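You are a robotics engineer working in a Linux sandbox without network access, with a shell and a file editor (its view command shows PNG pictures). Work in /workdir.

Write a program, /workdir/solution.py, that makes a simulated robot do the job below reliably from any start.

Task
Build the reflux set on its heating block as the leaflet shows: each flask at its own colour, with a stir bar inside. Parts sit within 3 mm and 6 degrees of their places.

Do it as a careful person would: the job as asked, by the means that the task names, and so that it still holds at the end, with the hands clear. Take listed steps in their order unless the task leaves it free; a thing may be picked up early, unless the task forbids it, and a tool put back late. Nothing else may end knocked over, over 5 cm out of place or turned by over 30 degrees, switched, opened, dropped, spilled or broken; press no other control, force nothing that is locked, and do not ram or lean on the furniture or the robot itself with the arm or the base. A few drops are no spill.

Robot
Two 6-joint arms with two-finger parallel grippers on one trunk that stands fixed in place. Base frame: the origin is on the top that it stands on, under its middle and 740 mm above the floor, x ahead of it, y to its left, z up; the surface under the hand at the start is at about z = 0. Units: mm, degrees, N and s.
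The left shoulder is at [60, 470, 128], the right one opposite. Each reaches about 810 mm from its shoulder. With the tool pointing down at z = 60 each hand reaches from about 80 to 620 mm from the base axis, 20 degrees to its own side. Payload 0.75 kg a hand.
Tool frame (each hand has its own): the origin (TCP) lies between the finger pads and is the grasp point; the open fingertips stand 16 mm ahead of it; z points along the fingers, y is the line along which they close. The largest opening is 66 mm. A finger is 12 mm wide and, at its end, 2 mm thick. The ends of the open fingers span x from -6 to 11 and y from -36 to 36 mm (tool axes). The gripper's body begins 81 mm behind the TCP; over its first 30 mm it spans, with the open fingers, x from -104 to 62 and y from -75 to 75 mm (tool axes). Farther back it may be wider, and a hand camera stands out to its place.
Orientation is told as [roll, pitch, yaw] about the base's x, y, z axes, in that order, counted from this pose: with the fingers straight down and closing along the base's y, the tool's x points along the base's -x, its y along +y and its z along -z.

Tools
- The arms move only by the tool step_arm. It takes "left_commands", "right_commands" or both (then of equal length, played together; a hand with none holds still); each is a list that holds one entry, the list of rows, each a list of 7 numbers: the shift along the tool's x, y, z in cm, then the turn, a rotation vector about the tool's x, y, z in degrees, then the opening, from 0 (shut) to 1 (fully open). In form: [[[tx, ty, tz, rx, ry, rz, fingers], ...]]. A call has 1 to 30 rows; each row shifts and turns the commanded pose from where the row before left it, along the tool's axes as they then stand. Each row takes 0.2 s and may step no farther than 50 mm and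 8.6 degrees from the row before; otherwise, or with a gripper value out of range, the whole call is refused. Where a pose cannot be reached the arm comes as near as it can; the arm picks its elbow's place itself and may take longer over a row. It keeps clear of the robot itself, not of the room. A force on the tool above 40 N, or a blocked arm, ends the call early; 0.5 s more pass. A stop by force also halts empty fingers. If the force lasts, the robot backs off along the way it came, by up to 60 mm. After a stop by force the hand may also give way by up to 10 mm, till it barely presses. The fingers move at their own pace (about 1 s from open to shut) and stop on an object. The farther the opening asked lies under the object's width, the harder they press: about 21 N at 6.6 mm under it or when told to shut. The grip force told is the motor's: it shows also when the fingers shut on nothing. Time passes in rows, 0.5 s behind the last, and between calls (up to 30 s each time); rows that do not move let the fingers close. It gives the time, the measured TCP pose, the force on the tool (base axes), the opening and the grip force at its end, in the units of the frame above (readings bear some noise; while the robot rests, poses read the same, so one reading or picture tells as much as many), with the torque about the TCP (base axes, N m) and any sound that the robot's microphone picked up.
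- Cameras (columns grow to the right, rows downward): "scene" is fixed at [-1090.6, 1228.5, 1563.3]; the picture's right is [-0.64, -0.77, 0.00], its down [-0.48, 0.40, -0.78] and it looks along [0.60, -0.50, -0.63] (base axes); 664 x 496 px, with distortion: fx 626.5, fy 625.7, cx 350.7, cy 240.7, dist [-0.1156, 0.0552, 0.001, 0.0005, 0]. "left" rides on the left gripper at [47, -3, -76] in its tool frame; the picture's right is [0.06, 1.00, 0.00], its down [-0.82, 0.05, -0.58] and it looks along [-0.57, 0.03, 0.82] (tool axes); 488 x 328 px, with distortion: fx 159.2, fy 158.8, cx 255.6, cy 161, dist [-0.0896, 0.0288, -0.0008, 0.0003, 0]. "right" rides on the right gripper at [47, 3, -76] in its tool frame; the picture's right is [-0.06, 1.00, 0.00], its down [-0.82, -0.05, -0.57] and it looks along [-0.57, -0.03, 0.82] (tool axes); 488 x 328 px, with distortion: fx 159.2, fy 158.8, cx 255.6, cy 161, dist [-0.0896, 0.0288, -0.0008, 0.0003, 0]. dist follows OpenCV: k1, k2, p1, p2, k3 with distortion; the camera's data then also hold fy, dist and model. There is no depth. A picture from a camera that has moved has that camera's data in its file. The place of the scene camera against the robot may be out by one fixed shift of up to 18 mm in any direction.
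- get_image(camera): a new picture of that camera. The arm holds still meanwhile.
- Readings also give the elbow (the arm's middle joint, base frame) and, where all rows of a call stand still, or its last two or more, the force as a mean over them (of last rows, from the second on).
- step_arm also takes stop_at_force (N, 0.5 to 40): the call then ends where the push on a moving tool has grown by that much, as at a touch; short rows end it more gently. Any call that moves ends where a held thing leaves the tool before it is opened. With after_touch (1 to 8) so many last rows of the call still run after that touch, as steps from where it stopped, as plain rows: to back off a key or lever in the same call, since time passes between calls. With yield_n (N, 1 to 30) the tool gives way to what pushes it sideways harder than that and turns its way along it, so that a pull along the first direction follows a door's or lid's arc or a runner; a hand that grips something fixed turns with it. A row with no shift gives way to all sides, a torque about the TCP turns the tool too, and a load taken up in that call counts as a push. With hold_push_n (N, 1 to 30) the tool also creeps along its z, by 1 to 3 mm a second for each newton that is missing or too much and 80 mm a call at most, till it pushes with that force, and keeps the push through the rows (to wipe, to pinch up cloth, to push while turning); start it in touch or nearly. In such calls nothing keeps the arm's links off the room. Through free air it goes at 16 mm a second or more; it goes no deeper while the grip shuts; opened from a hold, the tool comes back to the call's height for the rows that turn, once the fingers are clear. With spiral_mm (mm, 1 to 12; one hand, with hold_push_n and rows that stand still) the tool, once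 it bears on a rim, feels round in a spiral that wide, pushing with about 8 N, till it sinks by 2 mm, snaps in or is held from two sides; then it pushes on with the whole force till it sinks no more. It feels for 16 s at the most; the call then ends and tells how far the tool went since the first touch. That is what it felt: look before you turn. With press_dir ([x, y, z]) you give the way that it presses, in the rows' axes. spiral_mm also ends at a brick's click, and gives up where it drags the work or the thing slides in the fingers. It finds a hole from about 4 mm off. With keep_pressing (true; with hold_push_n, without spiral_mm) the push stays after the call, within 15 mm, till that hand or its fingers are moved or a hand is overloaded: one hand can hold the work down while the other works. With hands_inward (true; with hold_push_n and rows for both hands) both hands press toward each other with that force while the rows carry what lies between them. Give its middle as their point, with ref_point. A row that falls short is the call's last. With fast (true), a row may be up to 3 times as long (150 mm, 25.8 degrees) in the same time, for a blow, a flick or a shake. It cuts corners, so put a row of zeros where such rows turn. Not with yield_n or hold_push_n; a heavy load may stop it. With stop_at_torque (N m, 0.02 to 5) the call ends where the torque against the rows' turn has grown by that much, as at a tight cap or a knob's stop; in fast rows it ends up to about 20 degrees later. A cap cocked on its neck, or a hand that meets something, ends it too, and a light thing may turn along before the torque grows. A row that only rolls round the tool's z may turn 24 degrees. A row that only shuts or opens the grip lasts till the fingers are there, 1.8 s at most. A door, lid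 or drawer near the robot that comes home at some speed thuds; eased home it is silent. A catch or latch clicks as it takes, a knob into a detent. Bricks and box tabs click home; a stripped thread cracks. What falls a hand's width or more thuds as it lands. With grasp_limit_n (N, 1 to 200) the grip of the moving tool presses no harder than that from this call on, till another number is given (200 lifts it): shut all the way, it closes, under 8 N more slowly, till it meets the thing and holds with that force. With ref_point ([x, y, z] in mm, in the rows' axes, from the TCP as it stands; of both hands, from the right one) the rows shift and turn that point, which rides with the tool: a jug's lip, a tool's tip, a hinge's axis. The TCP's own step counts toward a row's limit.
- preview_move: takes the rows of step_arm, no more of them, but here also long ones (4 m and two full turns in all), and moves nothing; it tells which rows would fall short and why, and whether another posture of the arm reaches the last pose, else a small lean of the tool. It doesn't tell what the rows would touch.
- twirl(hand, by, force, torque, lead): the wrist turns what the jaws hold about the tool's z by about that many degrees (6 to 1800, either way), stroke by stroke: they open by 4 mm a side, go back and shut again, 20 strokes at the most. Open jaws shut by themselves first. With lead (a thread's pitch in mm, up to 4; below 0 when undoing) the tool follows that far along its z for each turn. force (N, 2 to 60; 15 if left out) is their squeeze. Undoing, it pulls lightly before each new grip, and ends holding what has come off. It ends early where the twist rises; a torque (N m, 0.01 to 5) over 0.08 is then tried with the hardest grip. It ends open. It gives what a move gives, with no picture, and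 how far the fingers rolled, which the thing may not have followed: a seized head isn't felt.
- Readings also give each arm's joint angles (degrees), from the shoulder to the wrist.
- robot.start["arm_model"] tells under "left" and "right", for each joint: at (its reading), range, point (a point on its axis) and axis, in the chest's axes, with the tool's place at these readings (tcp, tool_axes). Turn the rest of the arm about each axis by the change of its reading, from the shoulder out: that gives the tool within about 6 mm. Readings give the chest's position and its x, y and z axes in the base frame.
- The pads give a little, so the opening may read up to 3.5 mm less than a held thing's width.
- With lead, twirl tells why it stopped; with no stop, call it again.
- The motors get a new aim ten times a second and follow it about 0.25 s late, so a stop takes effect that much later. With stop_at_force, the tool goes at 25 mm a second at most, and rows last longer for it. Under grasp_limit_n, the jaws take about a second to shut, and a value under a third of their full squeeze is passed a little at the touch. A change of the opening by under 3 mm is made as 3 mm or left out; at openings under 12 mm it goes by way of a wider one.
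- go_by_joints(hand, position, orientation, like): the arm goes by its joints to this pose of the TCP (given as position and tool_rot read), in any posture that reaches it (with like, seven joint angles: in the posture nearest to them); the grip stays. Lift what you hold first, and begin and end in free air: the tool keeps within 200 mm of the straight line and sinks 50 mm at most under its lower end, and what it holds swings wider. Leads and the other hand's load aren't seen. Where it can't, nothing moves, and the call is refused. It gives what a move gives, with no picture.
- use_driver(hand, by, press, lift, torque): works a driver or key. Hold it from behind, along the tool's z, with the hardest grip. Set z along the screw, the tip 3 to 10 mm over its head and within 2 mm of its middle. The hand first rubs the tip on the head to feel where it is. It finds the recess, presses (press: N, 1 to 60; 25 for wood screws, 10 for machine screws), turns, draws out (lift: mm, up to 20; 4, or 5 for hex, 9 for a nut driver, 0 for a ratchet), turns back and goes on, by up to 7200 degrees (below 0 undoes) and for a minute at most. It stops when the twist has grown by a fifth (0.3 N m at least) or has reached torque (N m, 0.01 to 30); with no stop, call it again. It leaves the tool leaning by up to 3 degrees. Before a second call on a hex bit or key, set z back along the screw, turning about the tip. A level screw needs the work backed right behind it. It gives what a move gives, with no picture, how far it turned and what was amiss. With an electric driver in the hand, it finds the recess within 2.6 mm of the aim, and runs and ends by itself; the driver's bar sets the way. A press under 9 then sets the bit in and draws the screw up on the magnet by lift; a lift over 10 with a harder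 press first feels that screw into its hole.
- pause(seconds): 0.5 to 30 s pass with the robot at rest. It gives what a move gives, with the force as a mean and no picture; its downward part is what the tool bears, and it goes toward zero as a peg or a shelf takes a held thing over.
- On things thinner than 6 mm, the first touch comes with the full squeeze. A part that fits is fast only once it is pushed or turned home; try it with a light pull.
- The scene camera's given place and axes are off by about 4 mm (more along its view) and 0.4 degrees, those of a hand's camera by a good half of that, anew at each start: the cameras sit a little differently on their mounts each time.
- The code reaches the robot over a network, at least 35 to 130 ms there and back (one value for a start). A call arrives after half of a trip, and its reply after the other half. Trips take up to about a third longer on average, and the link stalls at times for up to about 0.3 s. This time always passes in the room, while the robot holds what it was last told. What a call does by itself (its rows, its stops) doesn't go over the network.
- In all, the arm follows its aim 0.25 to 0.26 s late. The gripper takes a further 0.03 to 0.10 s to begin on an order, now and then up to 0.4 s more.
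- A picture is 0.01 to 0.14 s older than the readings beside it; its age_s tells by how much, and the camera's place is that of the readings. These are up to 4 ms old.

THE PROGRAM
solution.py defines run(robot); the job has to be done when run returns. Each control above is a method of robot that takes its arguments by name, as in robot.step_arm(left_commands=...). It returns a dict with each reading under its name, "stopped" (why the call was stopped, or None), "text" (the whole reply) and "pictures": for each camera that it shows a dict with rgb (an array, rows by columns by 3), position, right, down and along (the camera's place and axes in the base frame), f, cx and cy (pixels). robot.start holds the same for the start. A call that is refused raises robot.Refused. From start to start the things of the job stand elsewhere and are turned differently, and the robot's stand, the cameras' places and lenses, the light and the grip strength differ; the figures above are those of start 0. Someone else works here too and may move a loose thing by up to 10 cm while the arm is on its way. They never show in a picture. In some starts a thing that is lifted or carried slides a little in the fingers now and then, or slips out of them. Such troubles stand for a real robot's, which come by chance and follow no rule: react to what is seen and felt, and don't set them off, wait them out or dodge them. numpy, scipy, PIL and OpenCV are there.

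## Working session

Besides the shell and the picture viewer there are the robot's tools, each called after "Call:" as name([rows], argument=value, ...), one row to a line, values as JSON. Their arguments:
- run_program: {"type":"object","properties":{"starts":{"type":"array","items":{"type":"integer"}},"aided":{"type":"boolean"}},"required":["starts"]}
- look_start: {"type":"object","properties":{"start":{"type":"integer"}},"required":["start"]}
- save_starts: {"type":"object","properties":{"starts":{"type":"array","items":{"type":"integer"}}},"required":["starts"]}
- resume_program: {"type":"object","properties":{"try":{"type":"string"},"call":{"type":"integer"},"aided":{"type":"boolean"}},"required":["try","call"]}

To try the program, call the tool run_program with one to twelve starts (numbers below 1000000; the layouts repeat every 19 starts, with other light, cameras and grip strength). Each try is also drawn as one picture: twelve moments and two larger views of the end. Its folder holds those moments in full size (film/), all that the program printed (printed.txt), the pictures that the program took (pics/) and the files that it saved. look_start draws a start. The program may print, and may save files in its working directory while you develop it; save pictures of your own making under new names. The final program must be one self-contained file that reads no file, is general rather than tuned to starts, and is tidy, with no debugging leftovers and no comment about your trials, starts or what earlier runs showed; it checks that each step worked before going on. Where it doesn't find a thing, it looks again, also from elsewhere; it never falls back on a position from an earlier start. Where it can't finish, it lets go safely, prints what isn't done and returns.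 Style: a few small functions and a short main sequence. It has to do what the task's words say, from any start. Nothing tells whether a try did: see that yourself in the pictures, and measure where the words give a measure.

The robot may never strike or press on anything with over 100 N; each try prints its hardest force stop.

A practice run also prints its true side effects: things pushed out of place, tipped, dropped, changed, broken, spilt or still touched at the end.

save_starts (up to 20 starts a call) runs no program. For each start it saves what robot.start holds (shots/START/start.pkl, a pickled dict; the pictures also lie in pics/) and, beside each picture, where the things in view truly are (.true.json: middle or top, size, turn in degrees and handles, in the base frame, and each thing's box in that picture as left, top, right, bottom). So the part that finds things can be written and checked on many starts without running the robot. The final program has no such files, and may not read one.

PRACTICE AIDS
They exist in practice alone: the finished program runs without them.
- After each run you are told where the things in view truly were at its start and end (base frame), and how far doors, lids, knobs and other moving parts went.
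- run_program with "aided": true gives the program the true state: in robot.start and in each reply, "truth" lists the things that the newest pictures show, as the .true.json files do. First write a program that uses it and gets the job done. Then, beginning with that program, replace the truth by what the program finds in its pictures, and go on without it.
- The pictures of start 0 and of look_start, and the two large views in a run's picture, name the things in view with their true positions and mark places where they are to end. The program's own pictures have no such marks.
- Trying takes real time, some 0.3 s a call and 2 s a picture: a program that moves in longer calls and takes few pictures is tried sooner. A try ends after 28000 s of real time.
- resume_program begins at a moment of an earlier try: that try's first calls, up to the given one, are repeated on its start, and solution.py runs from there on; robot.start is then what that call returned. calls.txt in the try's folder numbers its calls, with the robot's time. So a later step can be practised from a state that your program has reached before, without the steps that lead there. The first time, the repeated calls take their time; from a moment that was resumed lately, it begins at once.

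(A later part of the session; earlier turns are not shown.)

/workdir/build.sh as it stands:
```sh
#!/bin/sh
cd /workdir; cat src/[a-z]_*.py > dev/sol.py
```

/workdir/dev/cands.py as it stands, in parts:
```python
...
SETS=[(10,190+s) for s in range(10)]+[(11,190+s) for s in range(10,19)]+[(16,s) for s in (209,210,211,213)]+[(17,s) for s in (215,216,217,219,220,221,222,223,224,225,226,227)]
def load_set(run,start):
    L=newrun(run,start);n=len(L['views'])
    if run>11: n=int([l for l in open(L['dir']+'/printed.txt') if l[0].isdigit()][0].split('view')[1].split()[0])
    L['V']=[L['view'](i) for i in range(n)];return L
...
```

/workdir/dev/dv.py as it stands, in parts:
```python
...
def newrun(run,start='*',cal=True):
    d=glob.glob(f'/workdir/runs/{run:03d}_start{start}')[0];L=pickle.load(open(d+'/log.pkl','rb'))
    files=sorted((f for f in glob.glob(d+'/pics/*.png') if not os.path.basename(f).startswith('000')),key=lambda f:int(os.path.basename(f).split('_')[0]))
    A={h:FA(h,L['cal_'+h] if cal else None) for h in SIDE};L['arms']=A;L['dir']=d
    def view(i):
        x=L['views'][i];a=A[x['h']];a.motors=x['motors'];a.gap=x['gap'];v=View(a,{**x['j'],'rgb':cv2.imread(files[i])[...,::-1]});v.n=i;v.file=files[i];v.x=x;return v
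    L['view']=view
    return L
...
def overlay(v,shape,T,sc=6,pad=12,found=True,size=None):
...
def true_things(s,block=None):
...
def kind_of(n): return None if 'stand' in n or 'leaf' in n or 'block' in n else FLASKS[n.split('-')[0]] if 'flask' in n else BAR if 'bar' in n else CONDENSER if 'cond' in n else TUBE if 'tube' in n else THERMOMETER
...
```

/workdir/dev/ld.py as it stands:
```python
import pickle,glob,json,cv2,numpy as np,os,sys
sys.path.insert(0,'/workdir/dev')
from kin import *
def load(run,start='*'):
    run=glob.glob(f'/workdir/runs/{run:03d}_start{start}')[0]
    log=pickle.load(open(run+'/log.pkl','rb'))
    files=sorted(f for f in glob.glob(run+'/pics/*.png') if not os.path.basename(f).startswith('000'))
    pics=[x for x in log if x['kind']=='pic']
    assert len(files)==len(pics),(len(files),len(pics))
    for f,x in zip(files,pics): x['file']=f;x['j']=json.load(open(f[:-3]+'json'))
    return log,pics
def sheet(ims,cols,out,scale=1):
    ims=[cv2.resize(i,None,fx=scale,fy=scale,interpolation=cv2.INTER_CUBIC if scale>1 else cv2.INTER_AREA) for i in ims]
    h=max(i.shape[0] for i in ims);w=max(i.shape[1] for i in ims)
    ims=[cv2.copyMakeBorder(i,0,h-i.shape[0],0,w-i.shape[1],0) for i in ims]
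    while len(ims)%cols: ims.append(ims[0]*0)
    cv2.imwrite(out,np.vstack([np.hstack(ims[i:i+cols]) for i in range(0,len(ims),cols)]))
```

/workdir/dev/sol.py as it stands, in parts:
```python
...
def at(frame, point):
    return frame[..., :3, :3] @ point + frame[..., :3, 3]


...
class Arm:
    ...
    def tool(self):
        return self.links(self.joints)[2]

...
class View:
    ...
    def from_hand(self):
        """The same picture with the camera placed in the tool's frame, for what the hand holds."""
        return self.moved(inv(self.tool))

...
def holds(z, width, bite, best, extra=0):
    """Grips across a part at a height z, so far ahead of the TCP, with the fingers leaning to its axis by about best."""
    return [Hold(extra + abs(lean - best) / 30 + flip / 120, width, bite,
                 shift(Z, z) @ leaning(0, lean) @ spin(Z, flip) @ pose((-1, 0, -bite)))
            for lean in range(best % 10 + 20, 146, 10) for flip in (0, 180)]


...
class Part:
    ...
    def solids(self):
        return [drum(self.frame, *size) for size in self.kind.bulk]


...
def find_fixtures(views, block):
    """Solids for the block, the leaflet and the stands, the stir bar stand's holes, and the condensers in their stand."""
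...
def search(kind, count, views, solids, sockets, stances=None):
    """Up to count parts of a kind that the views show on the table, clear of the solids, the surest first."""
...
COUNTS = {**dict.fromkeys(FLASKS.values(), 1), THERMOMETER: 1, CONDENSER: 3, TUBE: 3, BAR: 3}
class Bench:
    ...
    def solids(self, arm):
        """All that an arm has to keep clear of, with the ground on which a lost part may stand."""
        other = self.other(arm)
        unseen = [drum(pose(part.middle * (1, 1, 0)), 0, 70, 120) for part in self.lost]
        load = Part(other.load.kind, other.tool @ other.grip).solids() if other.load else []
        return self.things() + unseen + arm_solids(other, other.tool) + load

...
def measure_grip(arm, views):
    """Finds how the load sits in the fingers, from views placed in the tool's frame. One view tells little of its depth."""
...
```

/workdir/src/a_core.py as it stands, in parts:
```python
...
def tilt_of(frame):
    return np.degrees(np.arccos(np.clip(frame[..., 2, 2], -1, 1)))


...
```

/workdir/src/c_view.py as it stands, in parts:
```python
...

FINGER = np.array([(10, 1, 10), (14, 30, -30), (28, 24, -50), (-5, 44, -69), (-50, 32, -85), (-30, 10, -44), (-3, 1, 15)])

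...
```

```bash
cd /workdir && for f in x4.py rec.py dv.py hist.py slides.py cands.py t_detect.py tb.py fake.py t.py; do echo "#### $f"; cat dev/$f; done; cat par.sh; cat solution.py; ls runs | tail -30
```

```text
#### x4.py
from rec import *
def run(robot):
    robot=Rec(robot);t=time.time()
    try: sol.run(robot)
    finally:
        save();print('END t',robot.t,'views',len(LOG['views']),'calls',robot.n,'real %.0f'%(time.time()-t),' '*1500)
#### rec.py
"dev recorder: logs views/moves for offline study"
import pickle,time,numpy as np,sol
np.set_printoptions(precision=2,suppress=True,linewidth=190)
LOG=sol.LOG
class Rec:
    def __init__(s,robot): s.r=robot;s.start=robot.start;s.Refused=robot.Refused;s.t=0;s.n=0;s.truth=robot.start.get('truth')
    def __getattr__(s,k):
        f=getattr(s.r,k)
        def g(**kw):
            r=f(**kw);s.n+=1;s.t=r.get('t',s.t);s.last=r
            if r.get('truth'): s.truth=r['truth']
            if k!='get_image' and (r['stopped'] or 'short' in r['text'].split('truth')[0]): print('!!',s.t,r['stopped'],[l for l in r['text'].split('\n') if 'short' in l and 'truth' not in l and 'stir' not in l][:2])
            return r
        return g
_look=sol.Arm.look
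def look(a):
    v=_look(a);v.n=len(LOG['views']);p=a.robot.last['pictures'][a.name]
    LOG['views'].append(dict(h=a.name,motors=a.motors,gap=a.gap,t=a.robot.t,call=a.robot.n,truth=a.robot.last.get('truth'),j={k:x for k,x in p.items() if k!='rgb'},load=a.load and a.load.kind.name,grip=a.grip))
    return v
sol.Arm.look=look
_send=sol.Arm.send
def send(a,aims,*k):
    try: _send(a,aims,*k)
    finally: LOG['moves'].append((a.name,a.robot.t,len(aims),a.aim,a.motors,a.sag.copy(),a.robot.last.get(a.name+'_wrist_force'),a.gap))
sol.Arm.send=send
_adopt=sol.Arm.adopt
def adopt(a,e): _adopt(a,e);LOG['cal_'+a.name]=e.copy()
sol.Arm.adopt=adopt
def note(*a): LOG['notes'].append(a)
def save():
    b=LOG.pop('bench',None)
    if b: LOG.update(block=b.block,fixtures=b.fixtures,built=[(p.kind.name,p.frame) for p in b.built],loose=[(p.kind.name,p.frame) for p in b.loose])
    pickle.dump(LOG,open('log.pkl','wb'))
sol.trace=lambda *a: LOG['notes'].append((len(LOG['views']),*a))
#### dv.py
from ld import load,sheet,glob,pickle,json,os,ik,SIDE
import sol,time
from sol import *
from scipy.optimize import least_squares
np.set_printoptions(precision=2,suppress=True,linewidth=190)
class FA(Arm):
    def __init__(s,h,e=None): s.name=h;s.side=SIDE[h];s.adopt(np.zeros(17) if e is None else e);s.load=None
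def newrun(run,start='*',cal=True):
    d=glob.glob(f'/workdir/runs/{run:03d}_start{start}')[0];L=pickle.load(open(d+'/log.pkl','rb'))
    files=sorted((f for f in glob.glob(d+'/pics/*.png') if not os.path.basename(f).startswith('000')),key=lambda f:int(os.path.basename(f).split('_')[0]))
    A={h:FA(h,L['cal_'+h] if cal else None) for h in SIDE};L['arms']=A;L['dir']=d
    def view(i):
        x=L['views'][i];a=A[x['h']];a.motors=x['motors'];a.gap=x['gap'];v=View(a,{**x['j'],'rgb':cv2.imread(files[i])[...,::-1]});v.n=i;v.file=files[i];v.x=x;return v
    L['view']=view
    return L
def raw(v,sc=1): 
    im=cv2.resize(cv2.imread(v.file)[::-1,::-1],None,fx=sc,fy=sc,interpolation=cv2.INTER_AREA if sc<1 else cv2.INTER_CUBIC);cv2.putText(im,str(v.n),(4,16),0,.6,(0,255,255),1);return im
def oldview(A,x):
    h=x['cam'];A[h].motors=ik(h,x['p'],x['R'],False);return View(A[h],{**x['j'],'rgb':cv2.imread(x['file'])[...,::-1]})
def overlay(v,shape,T,sc=6,pad=12,found=True,size=None):
    P,u,n,w=match(v,shape,T,2);E=v.project(carry(T,shape.edges(carry(inv(T),v.camera[:3,3][None])[0])[0]))
    c=v.project(carry(T,np.array([shape.middle*0,shape.middle*2])));E=np.r_[E,c];E=E[(E>-999).all(1)]
    if not len(E): return np.zeros((8,8,3),np.uint8)
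    lo=np.clip(E.min(0)-pad,0,[480,320]).astype(int);hi=np.clip(E.max(0)+pad,lo+8,[488,328]).astype(int)
    if size: sc=size/max(hi-lo)
    im=np.uint8(np.clip(v.rgb[lo[1]:hi[1],lo[0]:hi[0],::-1]*125,0,255));o=cv2.resize(im,None,fx=sc,fy=sc,interpolation=cv2.INTER_CUBIC)
    if len(P) and found is not None:
      for a,b,ww in zip(v.project(carry(T,P)),u,w):
        f=lambda a:tuple(((a-lo+.5)*sc*8-4).astype(int))
        cv2.circle(o,f(a),9,(0,255,0) if ww>0 else (0,0,255),-1,cv2.LINE_AA,3)
        if ww>0 and found: cv2.line(o,f(a),f(b),(0,255,255),1,cv2.LINE_AA,3)
    return o[::-1,::-1]
def layout(s):
    L=newrun(10 if s<10 else 11,190+s);L['V']=[L['view'](i) for i in range(len(L['views']))];return L
TRUTH=json.load(open('/workdir/dev/truth.json'))
def true_things(s,block=None):
    "name, pose (middle; z axis = part axis) in the calibrated frame"
    M=np.eye(4)
    if block is not None: M=block@inv(pose((np.round((block[0,3]-8)/50)*50+8,np.round((block[1,3]-13)/50)*50+13,0)))
    out=[]
    for t in TRUTH[str(s%19)]:
        F=M@pose(t['centre'])@spin(Z,t['yaw']-90)@spin(Y,t['tilt'])
        if not any(n==t['name'] and norm(F[:3,3]-G[:3,3])<12 for n,G in out): out.append((t['name'],F))
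    return out
def kind_of(n): return None if 'stand' in n or 'leaf' in n or 'block' in n else FLASKS[n.split('-')[0]] if 'flask' in n else BAR if 'bar' in n else CONDENSER if 'cond' in n else TUBE if 'tube' in n else THERMOMETER
def true_solids(s,B,cond=False):
    D=dict(true_things(s,B));S=ROBOT+[box(B,*c) for c in BLOCK_BULK]
    F=D['reflux leaflet']@spin(Z,180)@pose((-96,0,-133));S.append(box(F@pose((0,0,4),29*Y),(0,-215,-20),(150,215,300)))
    for n,l,h in(('guard tube stand',188,34),('stir bar stand',132,14),('condenser stand',177,30))[:2+cond]: S+=stand(D[n]@shift(Z,-h/2),l,h)
    return S
#### hist.py
"history of true places per thing name: python3 hist.py run start [name]"
import sys,glob,pickle,numpy as np
d=glob.glob('/workdir/runs/%03d_start%s'%(int(sys.argv[1]),sys.argv[2]))[0];L=pickle.load(open(d+'/log.pkl','rb'))
H=[]
lo,hi=(int(sys.argv[4]),int(sys.argv[5])) if len(sys.argv)>4 else (0,9999)
for i,x in enumerate(L['views']):
    for t in x['truth'] or []:
        if len(sys.argv)>3 and sys.argv[3] not in t['name']: continue
        for h in H:
            if h[0]==t['name'] and np.abs(np.subtract(h[1],t['centre'])).max()<=1 and abs(h[2]-t['tilt'])<2: h[4]=i;break
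        else: H.append([t['name'],t['centre'],t['tilt'],i,i])
for h in H:
    if lo<=h[3]<=hi: print(h[0][:16],np.int32(h[1]),'tilt',h[2],'views',h[3],h[4])
#### slides.py
"true centre of the load against where the program thinks it is, per carry"
from dv import *
import sys
KN={k.name:k for k in COUNTS}
def offset(L):
    B=L['block'];d=[]
    for t in L['views'][-1]['truth']+[t for x in L['views'] for t in x['truth'] or []]:
        if 'thermo' in t['name'] and t['centre'][2]==69: return at(B,(0,-120,68))-t['centre']
    return np.zeros(3)
for run in map(int,sys.argv[1:]):
  for d in sorted(glob.glob('/workdir/runs/%03d_start*'%run)):
    s=d.split('start')[1];L=newrun(run,s);off=offset(L);prev=None;out=[]
    for i,x in enumerate(L['views']):
        if not x['load']: prev=None;continue
        a=L['arms'][x['h']];a.motors=x['motors'];k=KN[x['load']];F=a.tool@x['grip'];c=at(F,k.middle)-off
        ts=[t for t in x['truth'] if kind_of(t['name']) is k]
        if not ts: continue
        t=min(ts,key=lambda t:norm(t['centre']-c));e=t['centre']-c
        if prev is None:
            tl=min(t['tilt'],180-t['tilt'])
            if norm(e)>4.5 or tl>5: print(s,i,k.name,e.round(1),'tilt',tl)
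            out.append(norm(e))
        prev=i
    print(s,'n',len(out),'median %.1f'%np.median(out))
#### cands.py
"all search candidates with features, real or not"
from dv import *
import sys
SETS=[(10,190+s) for s in range(10)]+[(11,190+s) for s in range(10,19)]+[(16,s) for s in (209,210,211,213)]+[(17,s) for s in (215,216,217,219,220,221,222,223,224,225,226,227)]
def load_set(run,start):
    L=newrun(run,start);n=len(L['views'])
    if run>11: n=int([l for l in open(L['dir']+'/printed.txt') if l[0].isdigit()][0].split('view')[1].split()[0])
    L['V']=[L['view'](i) for i in range(n)];return L
if __name__=='__main__':
  for run,start in SETS[int(sys.argv[1])::2]:
    L=load_set(run,start);V=L['V'];B=L['block'];T=true_things(start,B);FX,so=find_fixtures(V,B);out=[]
    for k,cnt in COUNTS.items():
        tr=[F[:3,3] for n,F in T if kind_of(n) is k]
        others=[drum(F,-kind_of(n).length/2,kind_of(n).length/2,kind_of(n).width/2) for n,F in T if kind_of(n) not in (None,k)]
        for si,st in enumerate(k.stances):
            tilt,foot,look,z=st
            if look=='socket': seen=[(0,x) for x in so if is_plugged(V,x)]
            else: seen=sorted(spots(V,cells_of(*TABLE,foot+z*np.cos(np.radians(tilt))),look,10 if look=='dark' else k.width,FX),key=lambda p:-p[0])
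            for rank,(strength,spot) in enumerate(seen[:cnt+(9 if tilt==0 else 3)]):
                near=best_views(V,spot,FX)
                if len(near)<2: continue
                F,share=lock_on(k,st,spot,near,FX,4+k.radius(z));p=Part(k,F)
                pen=(k.balls[:,3]-distance(FX,carry(F,k.balls[:,:3]))).max();pen2=(k.balls[:,3]-distance(others,carry(F,k.balls[:,:3]))).max()
                out.append(dict(run=run,start=start,kind=k.name,st=si,rank=rank,strength=strength,F=F,share=share,pen=pen,pen2=pen2,d=min(norm(p.middle-x) for x in tr),con=contrast(k,F,near,np.zeros((1,3)),.8)[0],views=[v.n for v in near]))
    pickle.dump(out,open(f'/workdir/dev/bench/cand_{run}_{start}.pk','wb'));print(run,start,len(out),flush=True)
#### t_detect.py
from dv import *
import sys
for s in map(int,sys.argv[1:]):
    L=layout(s);V=L['V'];B=L['block'];T=true_things(s,B);D=dict(T);t=time.time();o=[]
    FX,so=find_fixtures(V,B);parts=[]
    for k,cnt in [*((f,1) for f in FLASKS.values()),(THERMOMETER,1),(CONDENSER,3),(TUBE,3),(BAR,3)]:
        R=search(k,cnt,V,FX+[x for p in parts for x in p.solids()],so);parts+=R;tr=[F[:3,3] for n,F in T if kind_of(n) is k]
        d=[min(norm(p.middle-x) for x in tr) for p in R]
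        o.append(k.name[:3]+' '+' '.join('%d%s'%(p.share*100,'' if e<4 else '!%.0f'%e) for p,e in zip(R,d))+' MISS'*(cnt-len(R)))
    pickle.dump((B,FX,so,[(p.kind.name,p.frame) for p in parts]),open(f'/workdir/dev/bench/bench{s}.pk','wb'))
    print(s,' | '.join(o),'%.0fs'%(time.time()-t),flush=True)
#### tb.py
"bench from cache with a kinematic fake"
from fake import *
import time,os,json
np.set_printoptions(precision=2,suppress=True,linewidth=190)
KINDS={k.name:k for k in [*FLASKS.values(),BAR,THERMOMETER,CONDENSER,TUBE]}
def bench(s):
    b=Bench(Fake());b.block,b.fixtures,b.sockets,P=pickle.load(open(f'/workdir/dev/bench/bench{s}.pk','rb'))
    b.fixtures=ROBOT+[box(b.block,*c) for c in BLOCK_BULK]+b.fixtures[-7:];b.loose=[Part(KINDS[n],f) for n,f in P]
    for a in b.arms: a.bias*=0;a.motors=a.aim=parking(a);b.arms[0].robot.T[a.name]=a.tool
    return b
STEPS=[(FLASKS[c],WELLS[c],46) for c in('green','blue','red')]+[(BAR,y,111) for y in(-68,0,68)]+[(THERMOMETER,-120,37)]+[(k,y,z) for k,z in((CONDENSER,94),(TUBE,195)) for y in(68,0,-68)]
#### fake.py
"kinematic stand-in for planning tests"
from sol import *
import sol,pickle
class Fake:
    class Refused(Exception): pass
    def __init__(s): s.start=pickle.load(open('/workdir/shots/3/start.pkl','rb'));s.T={};s.t=0;s.g={'left':66,'right':66}
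    def reply(s):
        r={'text':'','stopped':None,'t':s.t}
        for h,T in s.T.items(): r[h+'_position']=T[:3,3];r[h+'_tool_rot']=Rotation.from_matrix((T@DOWN)[:3,:3]).as_euler('xyz',degrees=True);r[h+'_finger_gap']=s.g[h]
        return r
    def go_by_joints(s,hand,position,orientation): s.T[hand]=pose(position)@DOWN;return s.reply()
    def step_arm(s,**k):
        for h in s.T:
            for r in k.get(h+'_commands',[[]])[0]:
                assert norm(r[:3])<5 and norm(r[3:6])<8.6,r
                s.T[h]=s.T[h]@pose(np.array(r[:3])*10,r[3:6]);s.t+=.2;s.g[h]=r[6]*66
        s.t+=.5;return s.reply()
    def get_image(s,camera):
        T=s.T[camera]@pose((47,0,-76),(-27.5,-27.5,87));p=dict(s.start['pictures'][camera]);p.update(position=T[:3,3],right=T[:3,0],down=T[:3,1],along=T[:3,2])
        return {**s.reply(),'pictures':{camera:p}}
#### t.py
from dv import *
L=newrun(17,217);v=L['view'](5)
for h,i in(('left',5),('right',40)):
  v=L['view'](i).from_hand()
  for g in(0,30,66):
    for side in(1,-1):
        P=(FINGER+g/2*Y)*(1,side,1);l=(P-v.camera[:3,3])@v.camera[:3,:3];print(h,g,side,(l[:,2]/norm(l,axis=1)))
#!/bin/sh
export OMP_NUM_THREADS=1 OPENBLAS_NUM_THREADS=1; cd /workdir/dev
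python3 $1 0 1 2 3 4 5 6 7 8 9 > /tmp/o1 2>&1 &
python3 $1 10 11 12 13 14 15 16 17 18 > /tmp/o2 2>&1; wait; cat /tmp/o1 /tmp/o2
import sys
sys.path.insert(0,'/workdir/dev')
from x4 import run
010_start199
011_start200
011_start201
011_start202
011_start203
011_start204
011_start205
011_start206
011_start207
011_start208
012_start3
013_start3
014_start3
015_start3
016_start209
016_start210
016_start211
016_start213
017_start215
017_start216
017_start217
017_start219
017_start220
017_start221
017_start222
017_start223
017_start224
017_start225
017_start226
017_start227
```

```bash
cd /workdir && cat > dev/t.py <<'EOF'
from dv import *
import sol
sol.FINGER=np.array([(10, 1, 10), (14, 30, -30), (28, 24, -50), (-5, 40, -62), (-50, 28, -78), (-30, 10, -44), (-3, 1, 15)])
FINGER=sol.FINGER
L=newrun(17,217)
for h,i in(('left',5),('right',40)):
  v=L['view'](i).from_hand()
  for g in(0,30,66):
    for side in(1,-1):
        P=(FINGER+g/2*Y)*(1,side,1);l=(P-v.camera[:3,3])@v.camera[:3,:3];print(h,g,side,(l[:,2]/norm(l,axis=1)))
gaps=[(i,x['h'],x['gap']) for i,x in enumerate(L['views'])]
sel=[5,40]
for lo,hi in((5,10),(15,21),(24,30),(33,36),(40,46),(50,56)):
    c=[i for i,h,g in gaps if lo<g<hi]
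    if c: sel.append(c[0])
ims=[]
for i in sel:
    v=L['view'](i);im=cv2.imread(v.file).astype(float);im=(255*(im/255)**.6);im[v.clear==0]=im[v.clear==0]*.7+(0,0,70);ims.append(np.uint8(im.clip(0,255))[::-1,::-1])
while len(ims)%3: ims.append(ims[0]*0)
cv2.imwrite('/workdir/v/m.png',np.vstack([np.hstack(ims[k:k+3]) for k in range(0,len(ims),3)]))
EOF
rm -f v/*.png; cd dev && python3 t.py
```

```text
left 0 1 [0.98 0.87 0.74 0.58 0.51 0.82 0.99]
left 0 -1 [0.98 0.86 0.75 0.55 0.49 0.82 0.99]
left 30 1 [0.96 0.76 0.58 0.5  0.49 0.79 0.98]
left 30 -1 [0.96 0.74 0.56 0.47 0.46 0.78 0.98]
left 66 1 [0.92 0.65 0.45 0.43 0.45 0.74 0.94]
left 66 -1 [0.9  0.61 0.41 0.39 0.42 0.72 0.93]
right 0 1 [0.98 0.87 0.79 0.6  0.52 0.83 0.99]
right 0 -1 [0.98 0.89 0.79 0.62 0.54 0.84 0.99]
right 30 1 [0.96 0.77 0.62 0.51 0.49 0.8  0.98]
right 30 -1 [0.97 0.79 0.64 0.55 0.52 0.81 0.98]
right 66 1 [0.91 0.65 0.46 0.43 0.45 0.74 0.94]
right 66 -1 [0.93 0.68 0.5  0.47 0.48 0.76 0.95]
```

View /workdir/v/m.png

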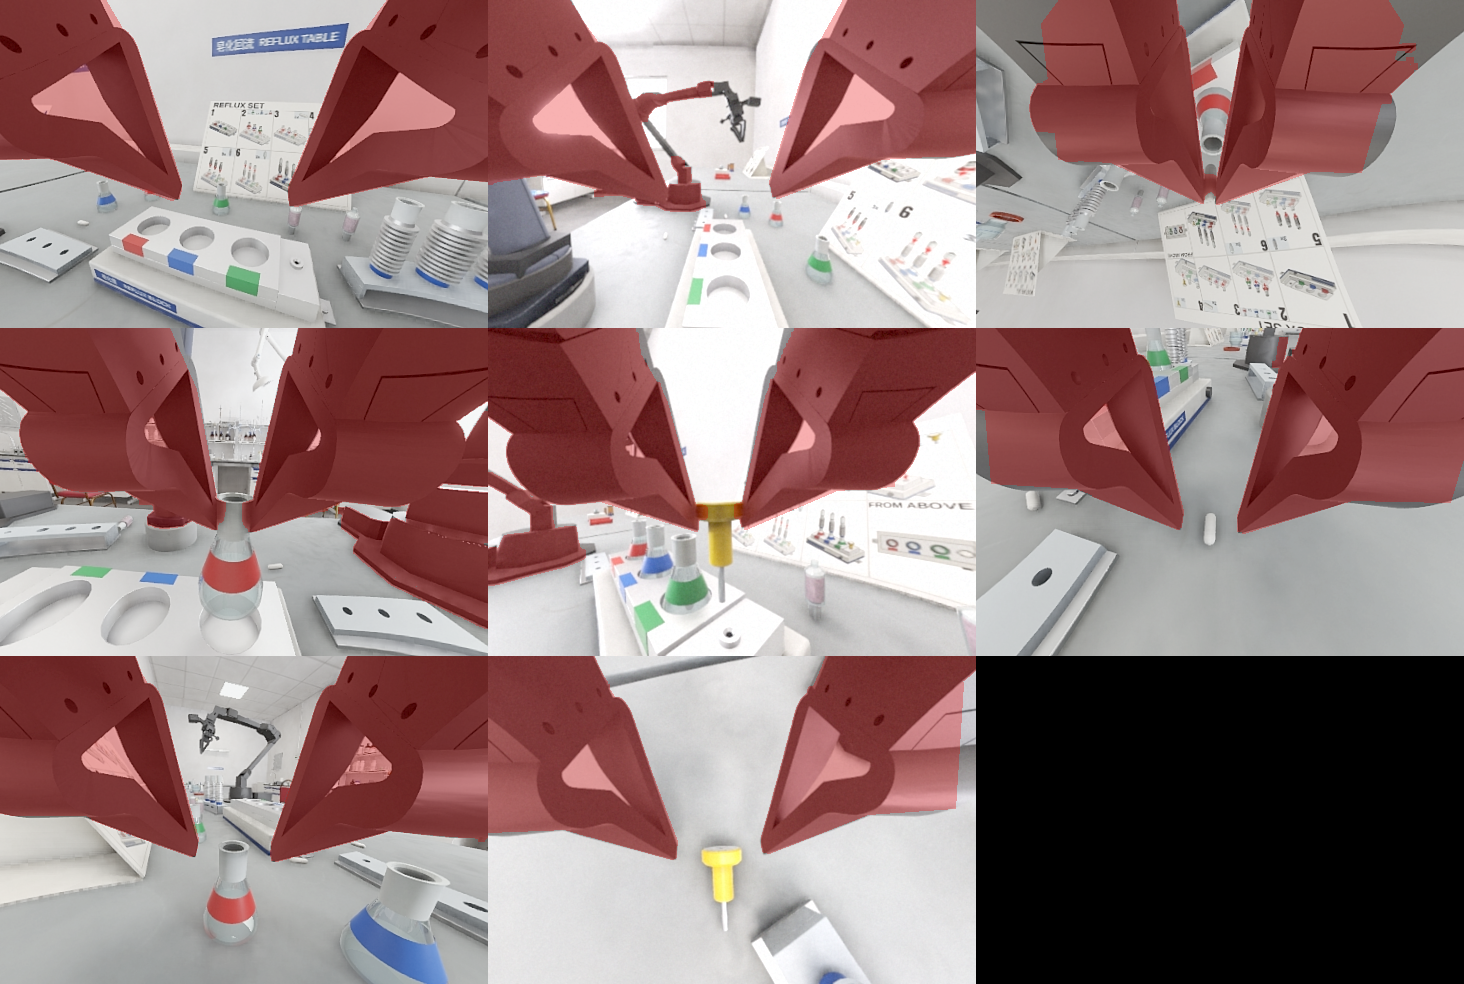

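```bash
cd /workdir && sed -i 's/(-5, 44, -69), (-50, 32, -85)/(-5, 40, -62), (-50, 28, -78)/' src/c_view.py && ./build.sh && cat > dev/t_detect.py <<'EOF'
from cands import *
import sys
for run,s in SETS[int(sys.argv[1])::2] if len(sys.argv)<3 else [(int(sys.argv[1]),int(sys.argv[2]))]:
    L=load_set(run,s);V=L['V'];B=L['block'];T=true_things(s,B);D=dict(T);t=time.time();o=[]
    try: FX,so,parts=find_fixtures(V,B)
    except Failed as e: print(run,s,e);continue
    for k,cnt in COUNTS.items():
        m=cnt-sum(p.kind is k for p in parts)
        if m: parts+=search(k,m,V,FX+[x for p in parts for x in p.solids()],so)
        R=[p for p in parts if p.kind is k];tr=[F[:3,3] for n,F in T if kind_of(n) is k]
        d=[min(norm(p.middle-x) for x in tr) for p in R]
        o.append(k.name[:3]+' '+' '.join('%d%s'%(p.share*100,'' if e<4 else '!%.0f'%e) for p,e in zip(R,d))+' MISS'*(cnt-len(R)))
    if run<12: pickle.dump((B,FX,so,[(p.kind.name,p.frame) for p in parts]),open(f'/workdir/dev/bench/bench{s-190}.pk','wb'))
    print(run,s,s%19,'|'.join(o),'%.0fs'%(time.time()-t),flush=True)
EOF
cat > par2.sh <<'EOF'
#!/bin/sh
export OMP_NUM_THREADS=1 OPENBLAS_NUM_THREADS=1; cd /workdir/dev
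python3 $1 0 > /tmp/o1 2>&1 &
python3 $1 1 > /tmp/o2 2>&1; wait; cat /tmp/o1 /tmp/o2
EOF
chmod +x par2.sh; time ./par2.sh t_detect.py
```

```text
10 190 0 red 81|blu 81|gre 79|the 62|con 65 65 65|gua 65 54 48|sti 90 89 89 32s
10 192 2 red 78|blu 79|gre 80|the 66|con 68 66 61|gua 65 55 50|sti 95 95 64 38s
10 194 4 red 72|blu 76|gre 74|the 62|con 67 64 60|gua 53 43 40|sti 88 78 77 28s
10 196 6 red 77|blu 79|gre 79|the 64|con 73 65 65|gua 63 59 50|sti 93 67 83 26s
10 198 8 red 72|blu 76|gre 74|the 68|con 72 71 61|gua 67 59 62!4|sti 94 88 87 29s
11 200 10 red 79|blu 78|gre 82|the 63|con 68 68 63|gua 61 61 51|sti 94 93 91 35s
11 202 12 red 79|blu 81|gre 78|the 51|con 67 65 62|gua 56 50 46|sti 93 91 87 31s
11 204 14 red 73|blu 77|gre 73|the 60|con 67 67 66|gua 58 55 52|sti 94 85 83 31s
11 206 16 red 72|blu 74|gre 77|the 55|con 60 56 52|gua 58 53 52|sti 89 84 80 30s
11 208 18 red 82|blu 81|gre 84|the 54|con 70 66 64|gua 62 58 49|sti 96 92 91 29s
16 210 1 red 81|blu 81|gre 75|the 66|con 65 64 63|gua 50 48 43|sti 95 93 86 28s
16 213 4 red 78|blu 83|gre 80|the 61|con 65 64 64|gua 68 48 45|sti 94 80 77 28s
17 216 7 red 85|blu 81|gre 83|the 62|con 66 64 63|gua 73 59 52|sti 96 89 66 29s
17 219 10 red 75|blu 74|gre 78|the 63|con 68 63 58|gua 51 47 43|sti 95 89 83 34s
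17 221 12 red 82|blu 86|gre 80|the 58|con 74 71 65|gua 69 61 58|sti 95 92 90 27s
17 223 14 red 77|blu 78|gre 79|the 61|con 69 66 65|gua 56 54 48|sti 89 88 81 25s
17 225 16 red 73|blu 81|gre 79|the 60|con 67 67 61|gua 62 60 53|sti 90 83 83 25s
17 227 18 red 84|blu 86|gre 84|the 66|con 65 64 60|gua 61 60 51|sti 96 94 92 26s
10 191 1 red 73|blu 71|gre 79|the 60|con 72 68 62|gua 56 53 52|sti 94 88 86 29s
10 193 3 red 77|blu 81|gre 82|the 56|con 68 65 56|gua 66 53 43|sti 91 90 81 36s
10 195 5 red 82|blu 81|gre 77|the 66|con 70 68 58|gua 62 55 52|sti 95 94 88 30s
10 197 7 red 85|blu 79|gre 81|the 65|con 72 69 67|gua 71 53 52|sti 89 86 56 25s
10 199 9 red 83|blu 84|gre 82|the 65|con 74 74 65|gua 57 53 52|sti 91 88 82 30s
11 201 11 red 71|blu 79|gre 75|the 61|con 72 69 69|gua 65 61 56|sti 98 96 92 31s
11 203 13 red 82|blu 86|gre 81|the 68|con 69 63 63|gua 73 57 45|sti 89 83 79 29s
11 205 15 red 74|blu 72|gre 80|the 67|con 67 65 65|gua 58 57 53|sti 93 62 81 29s
11 207 17 red 83|blu 80|gre 78|the 64|con 67 67 65|gua 65 49 44|sti 89 87 64 28s
16 209 0 red 82|blu 79|gre 80|the 68|con 73 68 67|gua 74 67 62|sti 94 92 90 28s
16 211 2 red 77|blu 79|gre 83|the 64|con 73 69 66|gua 72 57 56|sti 94 71 89 27s
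17 215 6 red 78|blu 84|gre 80|the 60|con 72 71 70|gua 59 53 43|sti 69 78 76 29s
17 217 8 red 79|blu 78|gre 81|the 65|con 64 58 57|gua 52 55 48|sti 91 89 83 31s
17 220 11 red 80|blu 75|gre 81|the 62|con 71 66 61|gua 66 61 49|sti 93 88 79 30s
17 222 13 red 79|blu 79|gre 80|the 72|con 69 68 53|gua 67 56 54|sti 95 94 93 31s
17 224 15 red 71|blu 71|gre 75|the 68|con 71 69 63|gua 52 50 51|sti 89 65 84 25s
17 226 17 red 75|blu 69|gre 74|the 66|con 69 67 66|gua 57 45 44|sti 93 86 53 26s
real	9m27.356s
user	18m1.107s
sys	0m7.087s
```

```bash
cd /workdir && grep -n -A12 "condenser" runs/017_start226/printed.txt | tail -50 | cut -c1-220
```

```text
--
29:  loose condenser [ 269.96 -267.59   68.91] 0 0.78
30:  loose condenser [ 271.97 -212.28   68.75] 0 0.70
31:  loose condenser [ 268.25 -322.5    69.12] 0 0.67
32-  loose guard tube [ 160.53 -128.22   27.08] 46 0.58
33-  loose guard tube [280.24   9.26  33.79] 1 0.43
34-  loose guard tube [285.03 -73.31  32.78] 0 0.42
35-  loose stir bar [151.26 171.15   3.03] 90 0.94
36-  loose stir bar [-13.68 266.62   5.78] 90 0.93
37-  loose stir bar [136.75 210.06   4.54] 91 0.92
38-  loose blue flask [390.64 386.14  34.05] 0 0.65
39-501 blue flask left [390.64 386.14  34.05] view 121 call 294
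40-   measure 0.70 moved [ 0.17 -0.21  0.47]
41-   grasp 0.5 w 19/45 lean 40 [ 0.13 -0.63 -0.77] view 123
42-   last 0.80 err [-0.31 -0.57  0.56] [-0.08 -0.32  0.41] gap 17.9
43-   place 0.5 [-0.55 -0.32 -0.77] [  53.   17.   90.   40.   81. -106.] sides [[25], [17]] 21 view 124
--
90:  loose condenser [ 269.96 -267.59   68.91] 0 0.78
91:  loose condenser [ 271.97 -212.28   68.75] 0 0.70
92:  loose condenser [ 268.25 -322.5    69.12] 0 0.67
93-  loose guard tube [ 160.53 -128.22   27.08] 46 0.58
94-  loose guard tube [280.24   9.26  33.79] 1 0.43
95-  loose guard tube [285.03 -73.31  32.78] 0 0.42
96-  loose stir bar [171.49 364.69  17.46] 0 0.62
97-968 stir bar left [171.49 364.69  17.46] view 225 call 601
98-!! 978.5 None ["left hand out of reach, approached as far as the arm can: row 23 (row 23: the arm would meet the robot's body; short by 4.0 mm and 3.0 degrees)"]
99-   measure 0.65 moved [-0.08 -1.73  1.65]
100-   grasp 5.1 w 8/34 lean 35 [-0.57 -0.09 -0.82] view 227
101-   last 0.57 err [-0.94  1.82  0.21] [-0.19  0.06 15.34] gap 6.6
102-   place 0.5 [-0.2  -0.54 -0.82] [ 63.  12.  92.  31.  54. -60.] sides [[29], [21]] 25 view 228
103-   grip 0.23 [ 0.38  0.1  -0.25] 1.3 loose 0.25 [ 3.93  0.09 -1.8 ] 8.6
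104-   host 0.63 moved [-0.43  0.26  0.12] left [ 1.44  0.33 -0.62  0.  ]
--
114:1119 condenser right [ 271.97 -212.28   68.75] view 248 call 694
115-   measure 0.72 moved [0.17 0.85 0.56]
116-   grasp 0.9 w 28/54 lean 45 [ 0.12 -0.69 -0.71] view 250
117-   last 0.45 err [0.38 0.18 0.58] [ 0.45  0.06 -0.12] gap 26.4
118-   place 0.4 [ 0.54  0.45 -0.71] [ 85.  32.  58. -35.  61.  55.] sides [[8], [2]] 4 view 251
119-   grip 0.20 [ 0.25 -0.09 -0.26] 0.3 loose 0.25 [2.81 0.01 6.08] -1.1
120-   host 0.58 moved [-1.01 -0.14 -0.46] left [ 1.89  2.48 28.79  0.  ]
121-   grip 0.20 [-0.57 -0.07  0.58] -0.7 loose 0.23 [ 3.44 -0.05  5.46] -0.9
122-   host 0.48 moved [-1.03 -0.14 -0.43] left [ 3.27  1.67 28.68  0.  ]
123-   grip 0.18 [ 0.21 -0.06 -0.21] 0.2 loose 0.23 [-8.71 -0.01  7.12] -8.6
124-   host 0.42 moved [-1.04 -0.08 -0.4 ] left [ 1.99  1.08 28.99  0.  ]
125-   grip 0.22 [-0.4   0.01  0.4 ] -0.5 loose 0.27 [-0.41  0.05 -0.65] 0.3
126-   host 0.40 moved [-1.19 -0.13 -0.51] left [ 3.61  3.69 31.17  0.  ]
--
135:Trying again, since the condenser does not go into its place.
136:Stopped, since there is no free spot for the condenser.
137-END t 1262.7 views 270 calls 799 real 832                                                                                                                                                                               
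```

```bash
cd /workdir/dev && cat > t_grip.py <<'EOF'
"measure_grip with one view on all logged held views (first of each carry)"
from dv import *
import sys,io,contextlib
KN={k.name:k for k in COUNTS}
for d in sorted(glob.glob('/workdir/runs/017_start*'))[int(sys.argv[1])::2]:
    s=d.split('start')[1];L=newrun(17,s);prev=None;sh={}
    for i,x in enumerate(L['views']):
        if not x['load'] or x['load']=='stir bar': prev=None;continue
        if prev is None:
            v=L['view'](i);a=v.arm;k=KN[x['load']];a.load=Part(k,np.eye(4));a.grip=x['grip'];a.hold=k.holds[0]
            b=io.StringIO()
            with contextlib.redirect_stdout(b): measure_grip(a,[v.from_hand()])
            o=b.getvalue();sh.setdefault(k.name[-5:],[]).append(o.split()[1])
            if 'TAKEN' in o or float(o.split()[1])<.4: print(s,i,k.name,o,end='')
        prev=i
    print(s,' '.join(k+':'+','.join(x[2:] for x in v) for k,v in sh.items()),flush=True)
EOF
cd ..; time ./par2.sh t_grip.py
```

```text
215 flask:80,67,59 meter:74 enser:84,96,65  tube:75,52,71
217 157 thermometer    grip1 0.47 [-0.12  0.54  0.07] -0.1 slid 0.79 [ 1.87  0.57 -1.66] 10.6 TAKEN
217 179 condenser    grip1 0.30 [ 0.45  0.45 -0.45] 0.5 slid 0.40 [  9.41  -0.42 -29.71] 24.9
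217 flask:79,60,56 meter:47 enser:92,30
220 63 red flask    grip1 0.27 [-4.15 -0.17  3.13] -4.9 slid 0.69 [-2.64 -0.1  -2.75] -2.5 TAKEN
220 flask:27,58,61 meter:46 enser:77,70,77  tube:64,54,55
222 flask:58,71,57 meter:61 enser:74,83,84  tube:52,52,56
224 170 condenser    grip1 0.38 [ 0.85  0.08 -0.87] 1.0 slid 0.80 [0.55 0.85 2.87] -0.7 TAKEN
224 210 guard tube    grip1 0.55 [-0.99  0.08  1.68] -2.7 slid 0.86 [ 0.45  0.33 -6.3 ] 6.1 TAKEN
224 flask:71,69,64 meter:42 enser:82,38,70  tube:63,58,55
226 251 condenser    grip1 0.12 [-1.15  0.14  1.14] -1.3 slid 0.56 [ 8.69 -0.74 36.4 ] -10.2 TAKEN
226 flask:66,80,71 meter:77 enser:12
216 flask:66,61,66 meter:52 enser:62,74,82  tube:55,61,54
219 241 guard tube    grip1 0.34 [-1.01 -0.3   1.45] -2.4 slid 0.64 [-1.66 -0.37  0.47] 5.6
219 flask:64,52,54 meter:56 enser:80,94,76  tube:61,34,60
221 188 guard tube    grip1 0.39 [ 0.08 -0.36 -0.16] 0.3 slid 0.61 [ 0.33 -0.61  0.26] 3.8
221 198 guard tube    grip1 0.35 [ 0.29 -0.27 -0.26] 0.5 slid 0.63 [-2.7  -0.48 -2.14] 1.5
221 flask:64,51,68 meter:58 enser:64,88,82  tube:39,35,47
223 210 guard tube    grip1 0.45 [-1.23  0.03  0.88] -2.1 slid 0.81 [-1.03 -0.11  2.89] 2.5 TAKEN
223 flask:66,54,64 meter:80 enser:65,82,80  tube:45,66,45
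225 flask:71,65,67
227 61 red flask    grip1 0.44 [-3.75 -0.    2.83] -4.4 slid 0.82 [-2.39  0.22 -1.47] -2.3 TAKEN
227 164 condenser    grip1 0.32 [-0.21  0.57  0.23] -0.3 slid 0.54 [-3.17  0.02 15.22] -7.7
227 196 guard tube    grip1 0.34 [ 0.23 -0.2  -0.36] 0.6 slid 0.66 [-1.67 -0.54 -0.48] 1.1 TAKEN
227 flask:44,69,62 meter:68 enser:79,32,62  tube:54,34,61
real	0m5.808s
user	0m10.667s
sys	0m0.326s
```

```bash
cd /workdir/dev && cat > t_grip.py <<'EOF'
"measure_grip with one view on all logged held views (first of each carry)"
from dv import *
import sys,io,contextlib
KN={k.name:k for k in COUNTS}
def offset(L):
    B=L['block']
    for t in L['views'][-1]['truth']+[t for x in L['views'] for t in x['truth'] or []]:
        if 'thermo' in t['name'] and t['centre'][2]==69: return at(B,(0,-120,68))-t['centre']
    return np.zeros(3)
ims=[]
for d in sorted(glob.glob('/workdir/runs/017_start*')):
    s=d.split('start')[1];L=newrun(17,s);prev=None;sh={};off=offset(L)
    for i,x in enumerate(L['views']):
        if not x['load'] or x['load']=='stir bar': prev=None;continue
        if prev is None:
            v=L['view'](i);a=v.arm;k=KN[x['load']];a.load=Part(k,np.eye(4));a.grip=x['grip'];a.hold=k.holds[0]
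            b=io.StringIO()
            with contextlib.redirect_stdout(b): measure_grip(a,[v.from_hand()])
            o=b.getvalue()
            if 'TAKEN' in o or float(o.split()[1])<.4:
                es=[]
                for g in(x['grip'],a.grip):
                    c=at(a.tool@g,k.middle)-off;ts=[t for t in x['truth'] if kind_of(t['name']) is k];t=min(ts,key=lambda t:norm(t['centre']-c));es.append((t['centre']-c)@a.tool[:3,:3])
                print(s,i,k.name,o.strip(),'| true-old',es[0].round(1),'true-new',es[1].round(1),'tilt',t['tilt'],'%.1f %.1f'%(tilt_of(a.tool@x['grip']),tilt_of(a.tool@a.grip)))
                ims.append([cv2.resize(overlay(v.from_hand(),k,g,size=300),(200,300)) for g in(x['grip'],a.grip)])
        prev=i
ims=[np.hstack(p) for p in ims]
while len(ims)%4: ims.append(ims[0]*0)
cv2.imwrite('/workdir/v/m.png',np.vstack([np.hstack(ims[k:k+4]) for k in range(0,len(ims),4)]))
EOF
python3 t_grip.py
```

```text
217 157 thermometer grip1 0.47 [-0.12  0.54  0.07] -0.1 slid 0.79 [ 1.87  0.57 -1.66] 10.6 TAKEN | true-old [ 0.3  0.3 -0.4] true-new [ 1.2 -0.2 -3.6] tilt 2 0.4 10.8
217 179 condenser grip1 0.30 [ 0.45  0.45 -0.45] 0.5 slid 0.40 [  9.41  -0.42 -29.71] 24.9 | true-old [ 0.6 -0.1 -0.9] true-new [ 0.6 -0.4 -0.8] tilt 2 0.4 0.8
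219 241 guard tube grip1 0.34 [-1.01 -0.3   1.45] -2.4 slid 0.64 [-1.66 -0.37  0.47] 5.6 | true-old [-1.5  0.3 -1.3] true-new [-1.4  0.5 -1.6] tilt 1 0.2 2.3
220 63 red flask grip1 0.27 [-4.15 -0.17  3.13] -4.9 slid 0.69 [-2.64 -0.1  -2.75] -2.5 TAKEN | true-old [-0.5 -0.9 -2.2] true-new [ 1.  -0.9  1.5] tilt 0 0.3 2.4
221 188 guard tube grip1 0.39 [ 0.08 -0.36 -0.16] 0.3 slid 0.61 [ 0.33 -0.61  0.26] 3.8 | true-old [ 1.  -1.   0.7] true-new [ 1.  -0.7  0.7] tilt 1 0.4 0.7
221 198 guard tube grip1 0.35 [ 0.29 -0.27 -0.26] 0.5 slid 0.63 [-2.7  -0.48 -2.14] 1.5 | true-old [-1.8 -0.3 -2.7] true-new [-1.8 -0.1 -2.6] tilt 1 0.5 0.4
223 210 guard tube grip1 0.45 [-1.23  0.03  0.88] -2.1 slid 0.81 [-1.03 -0.11  2.89] 2.5 TAKEN | true-old [-0.  -1.3  0.1] true-new [ 2.2 -1.3 -3.7] tilt 0 0.9 3.4
224 170 condenser grip1 0.38 [ 0.85  0.08 -0.87] 1.0 slid 0.80 [0.55 0.85 2.87] -0.7 TAKEN | true-old [-1.2 -0.3  0.1] true-new [-2.3 -0.3 -2.2] tilt 1 0.6 0.5
224 210 guard tube grip1 0.55 [-0.99  0.08  1.68] -2.7 slid 0.86 [ 0.45  0.33 -6.3 ] 6.1 TAKEN | true-old [-0.1 -0.6 -2.5] true-new [ 0.8 -0.9  0.5] tilt 0 0.3 5.8
226 251 condenser grip1 0.12 [-1.15  0.14  1.14] -1.3 slid 0.56 [ 8.69 -0.74 36.4 ] -10.2 TAKEN | true-old [18.9  0.2 28.1] true-new [ 2.   0.4 -1.4] tilt 10 0.2 10.1
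227 61 red flask grip1 0.44 [-3.75 -0.    2.83] -4.4 slid 0.82 [-2.39  0.22 -1.47] -2.3 TAKEN | true-old [-2.   0.5 -1.3] true-new [-0.6  0.3  1. ] tilt 0 0.2 2.5
227 164 condenser grip1 0.32 [-0.21  0.57  0.23] -0.3 slid 0.54 [-3.17  0.02 15.22] -7.7 | true-old [-0.2 -0.3  0. ] true-new [-0.2 -0.7  0. ] tilt 2 0.6 0.3
227 196 guard tube grip1 0.34 [ 0.23 -0.2  -0.36] 0.6 slid 0.66 [-1.67 -0.54 -0.48] 1.1 TAKEN | true-old [-0.4 -1.7 -2. ] true-new [ 1.7 -1.3 -2. ] tilt 0 0.5 1.6
```

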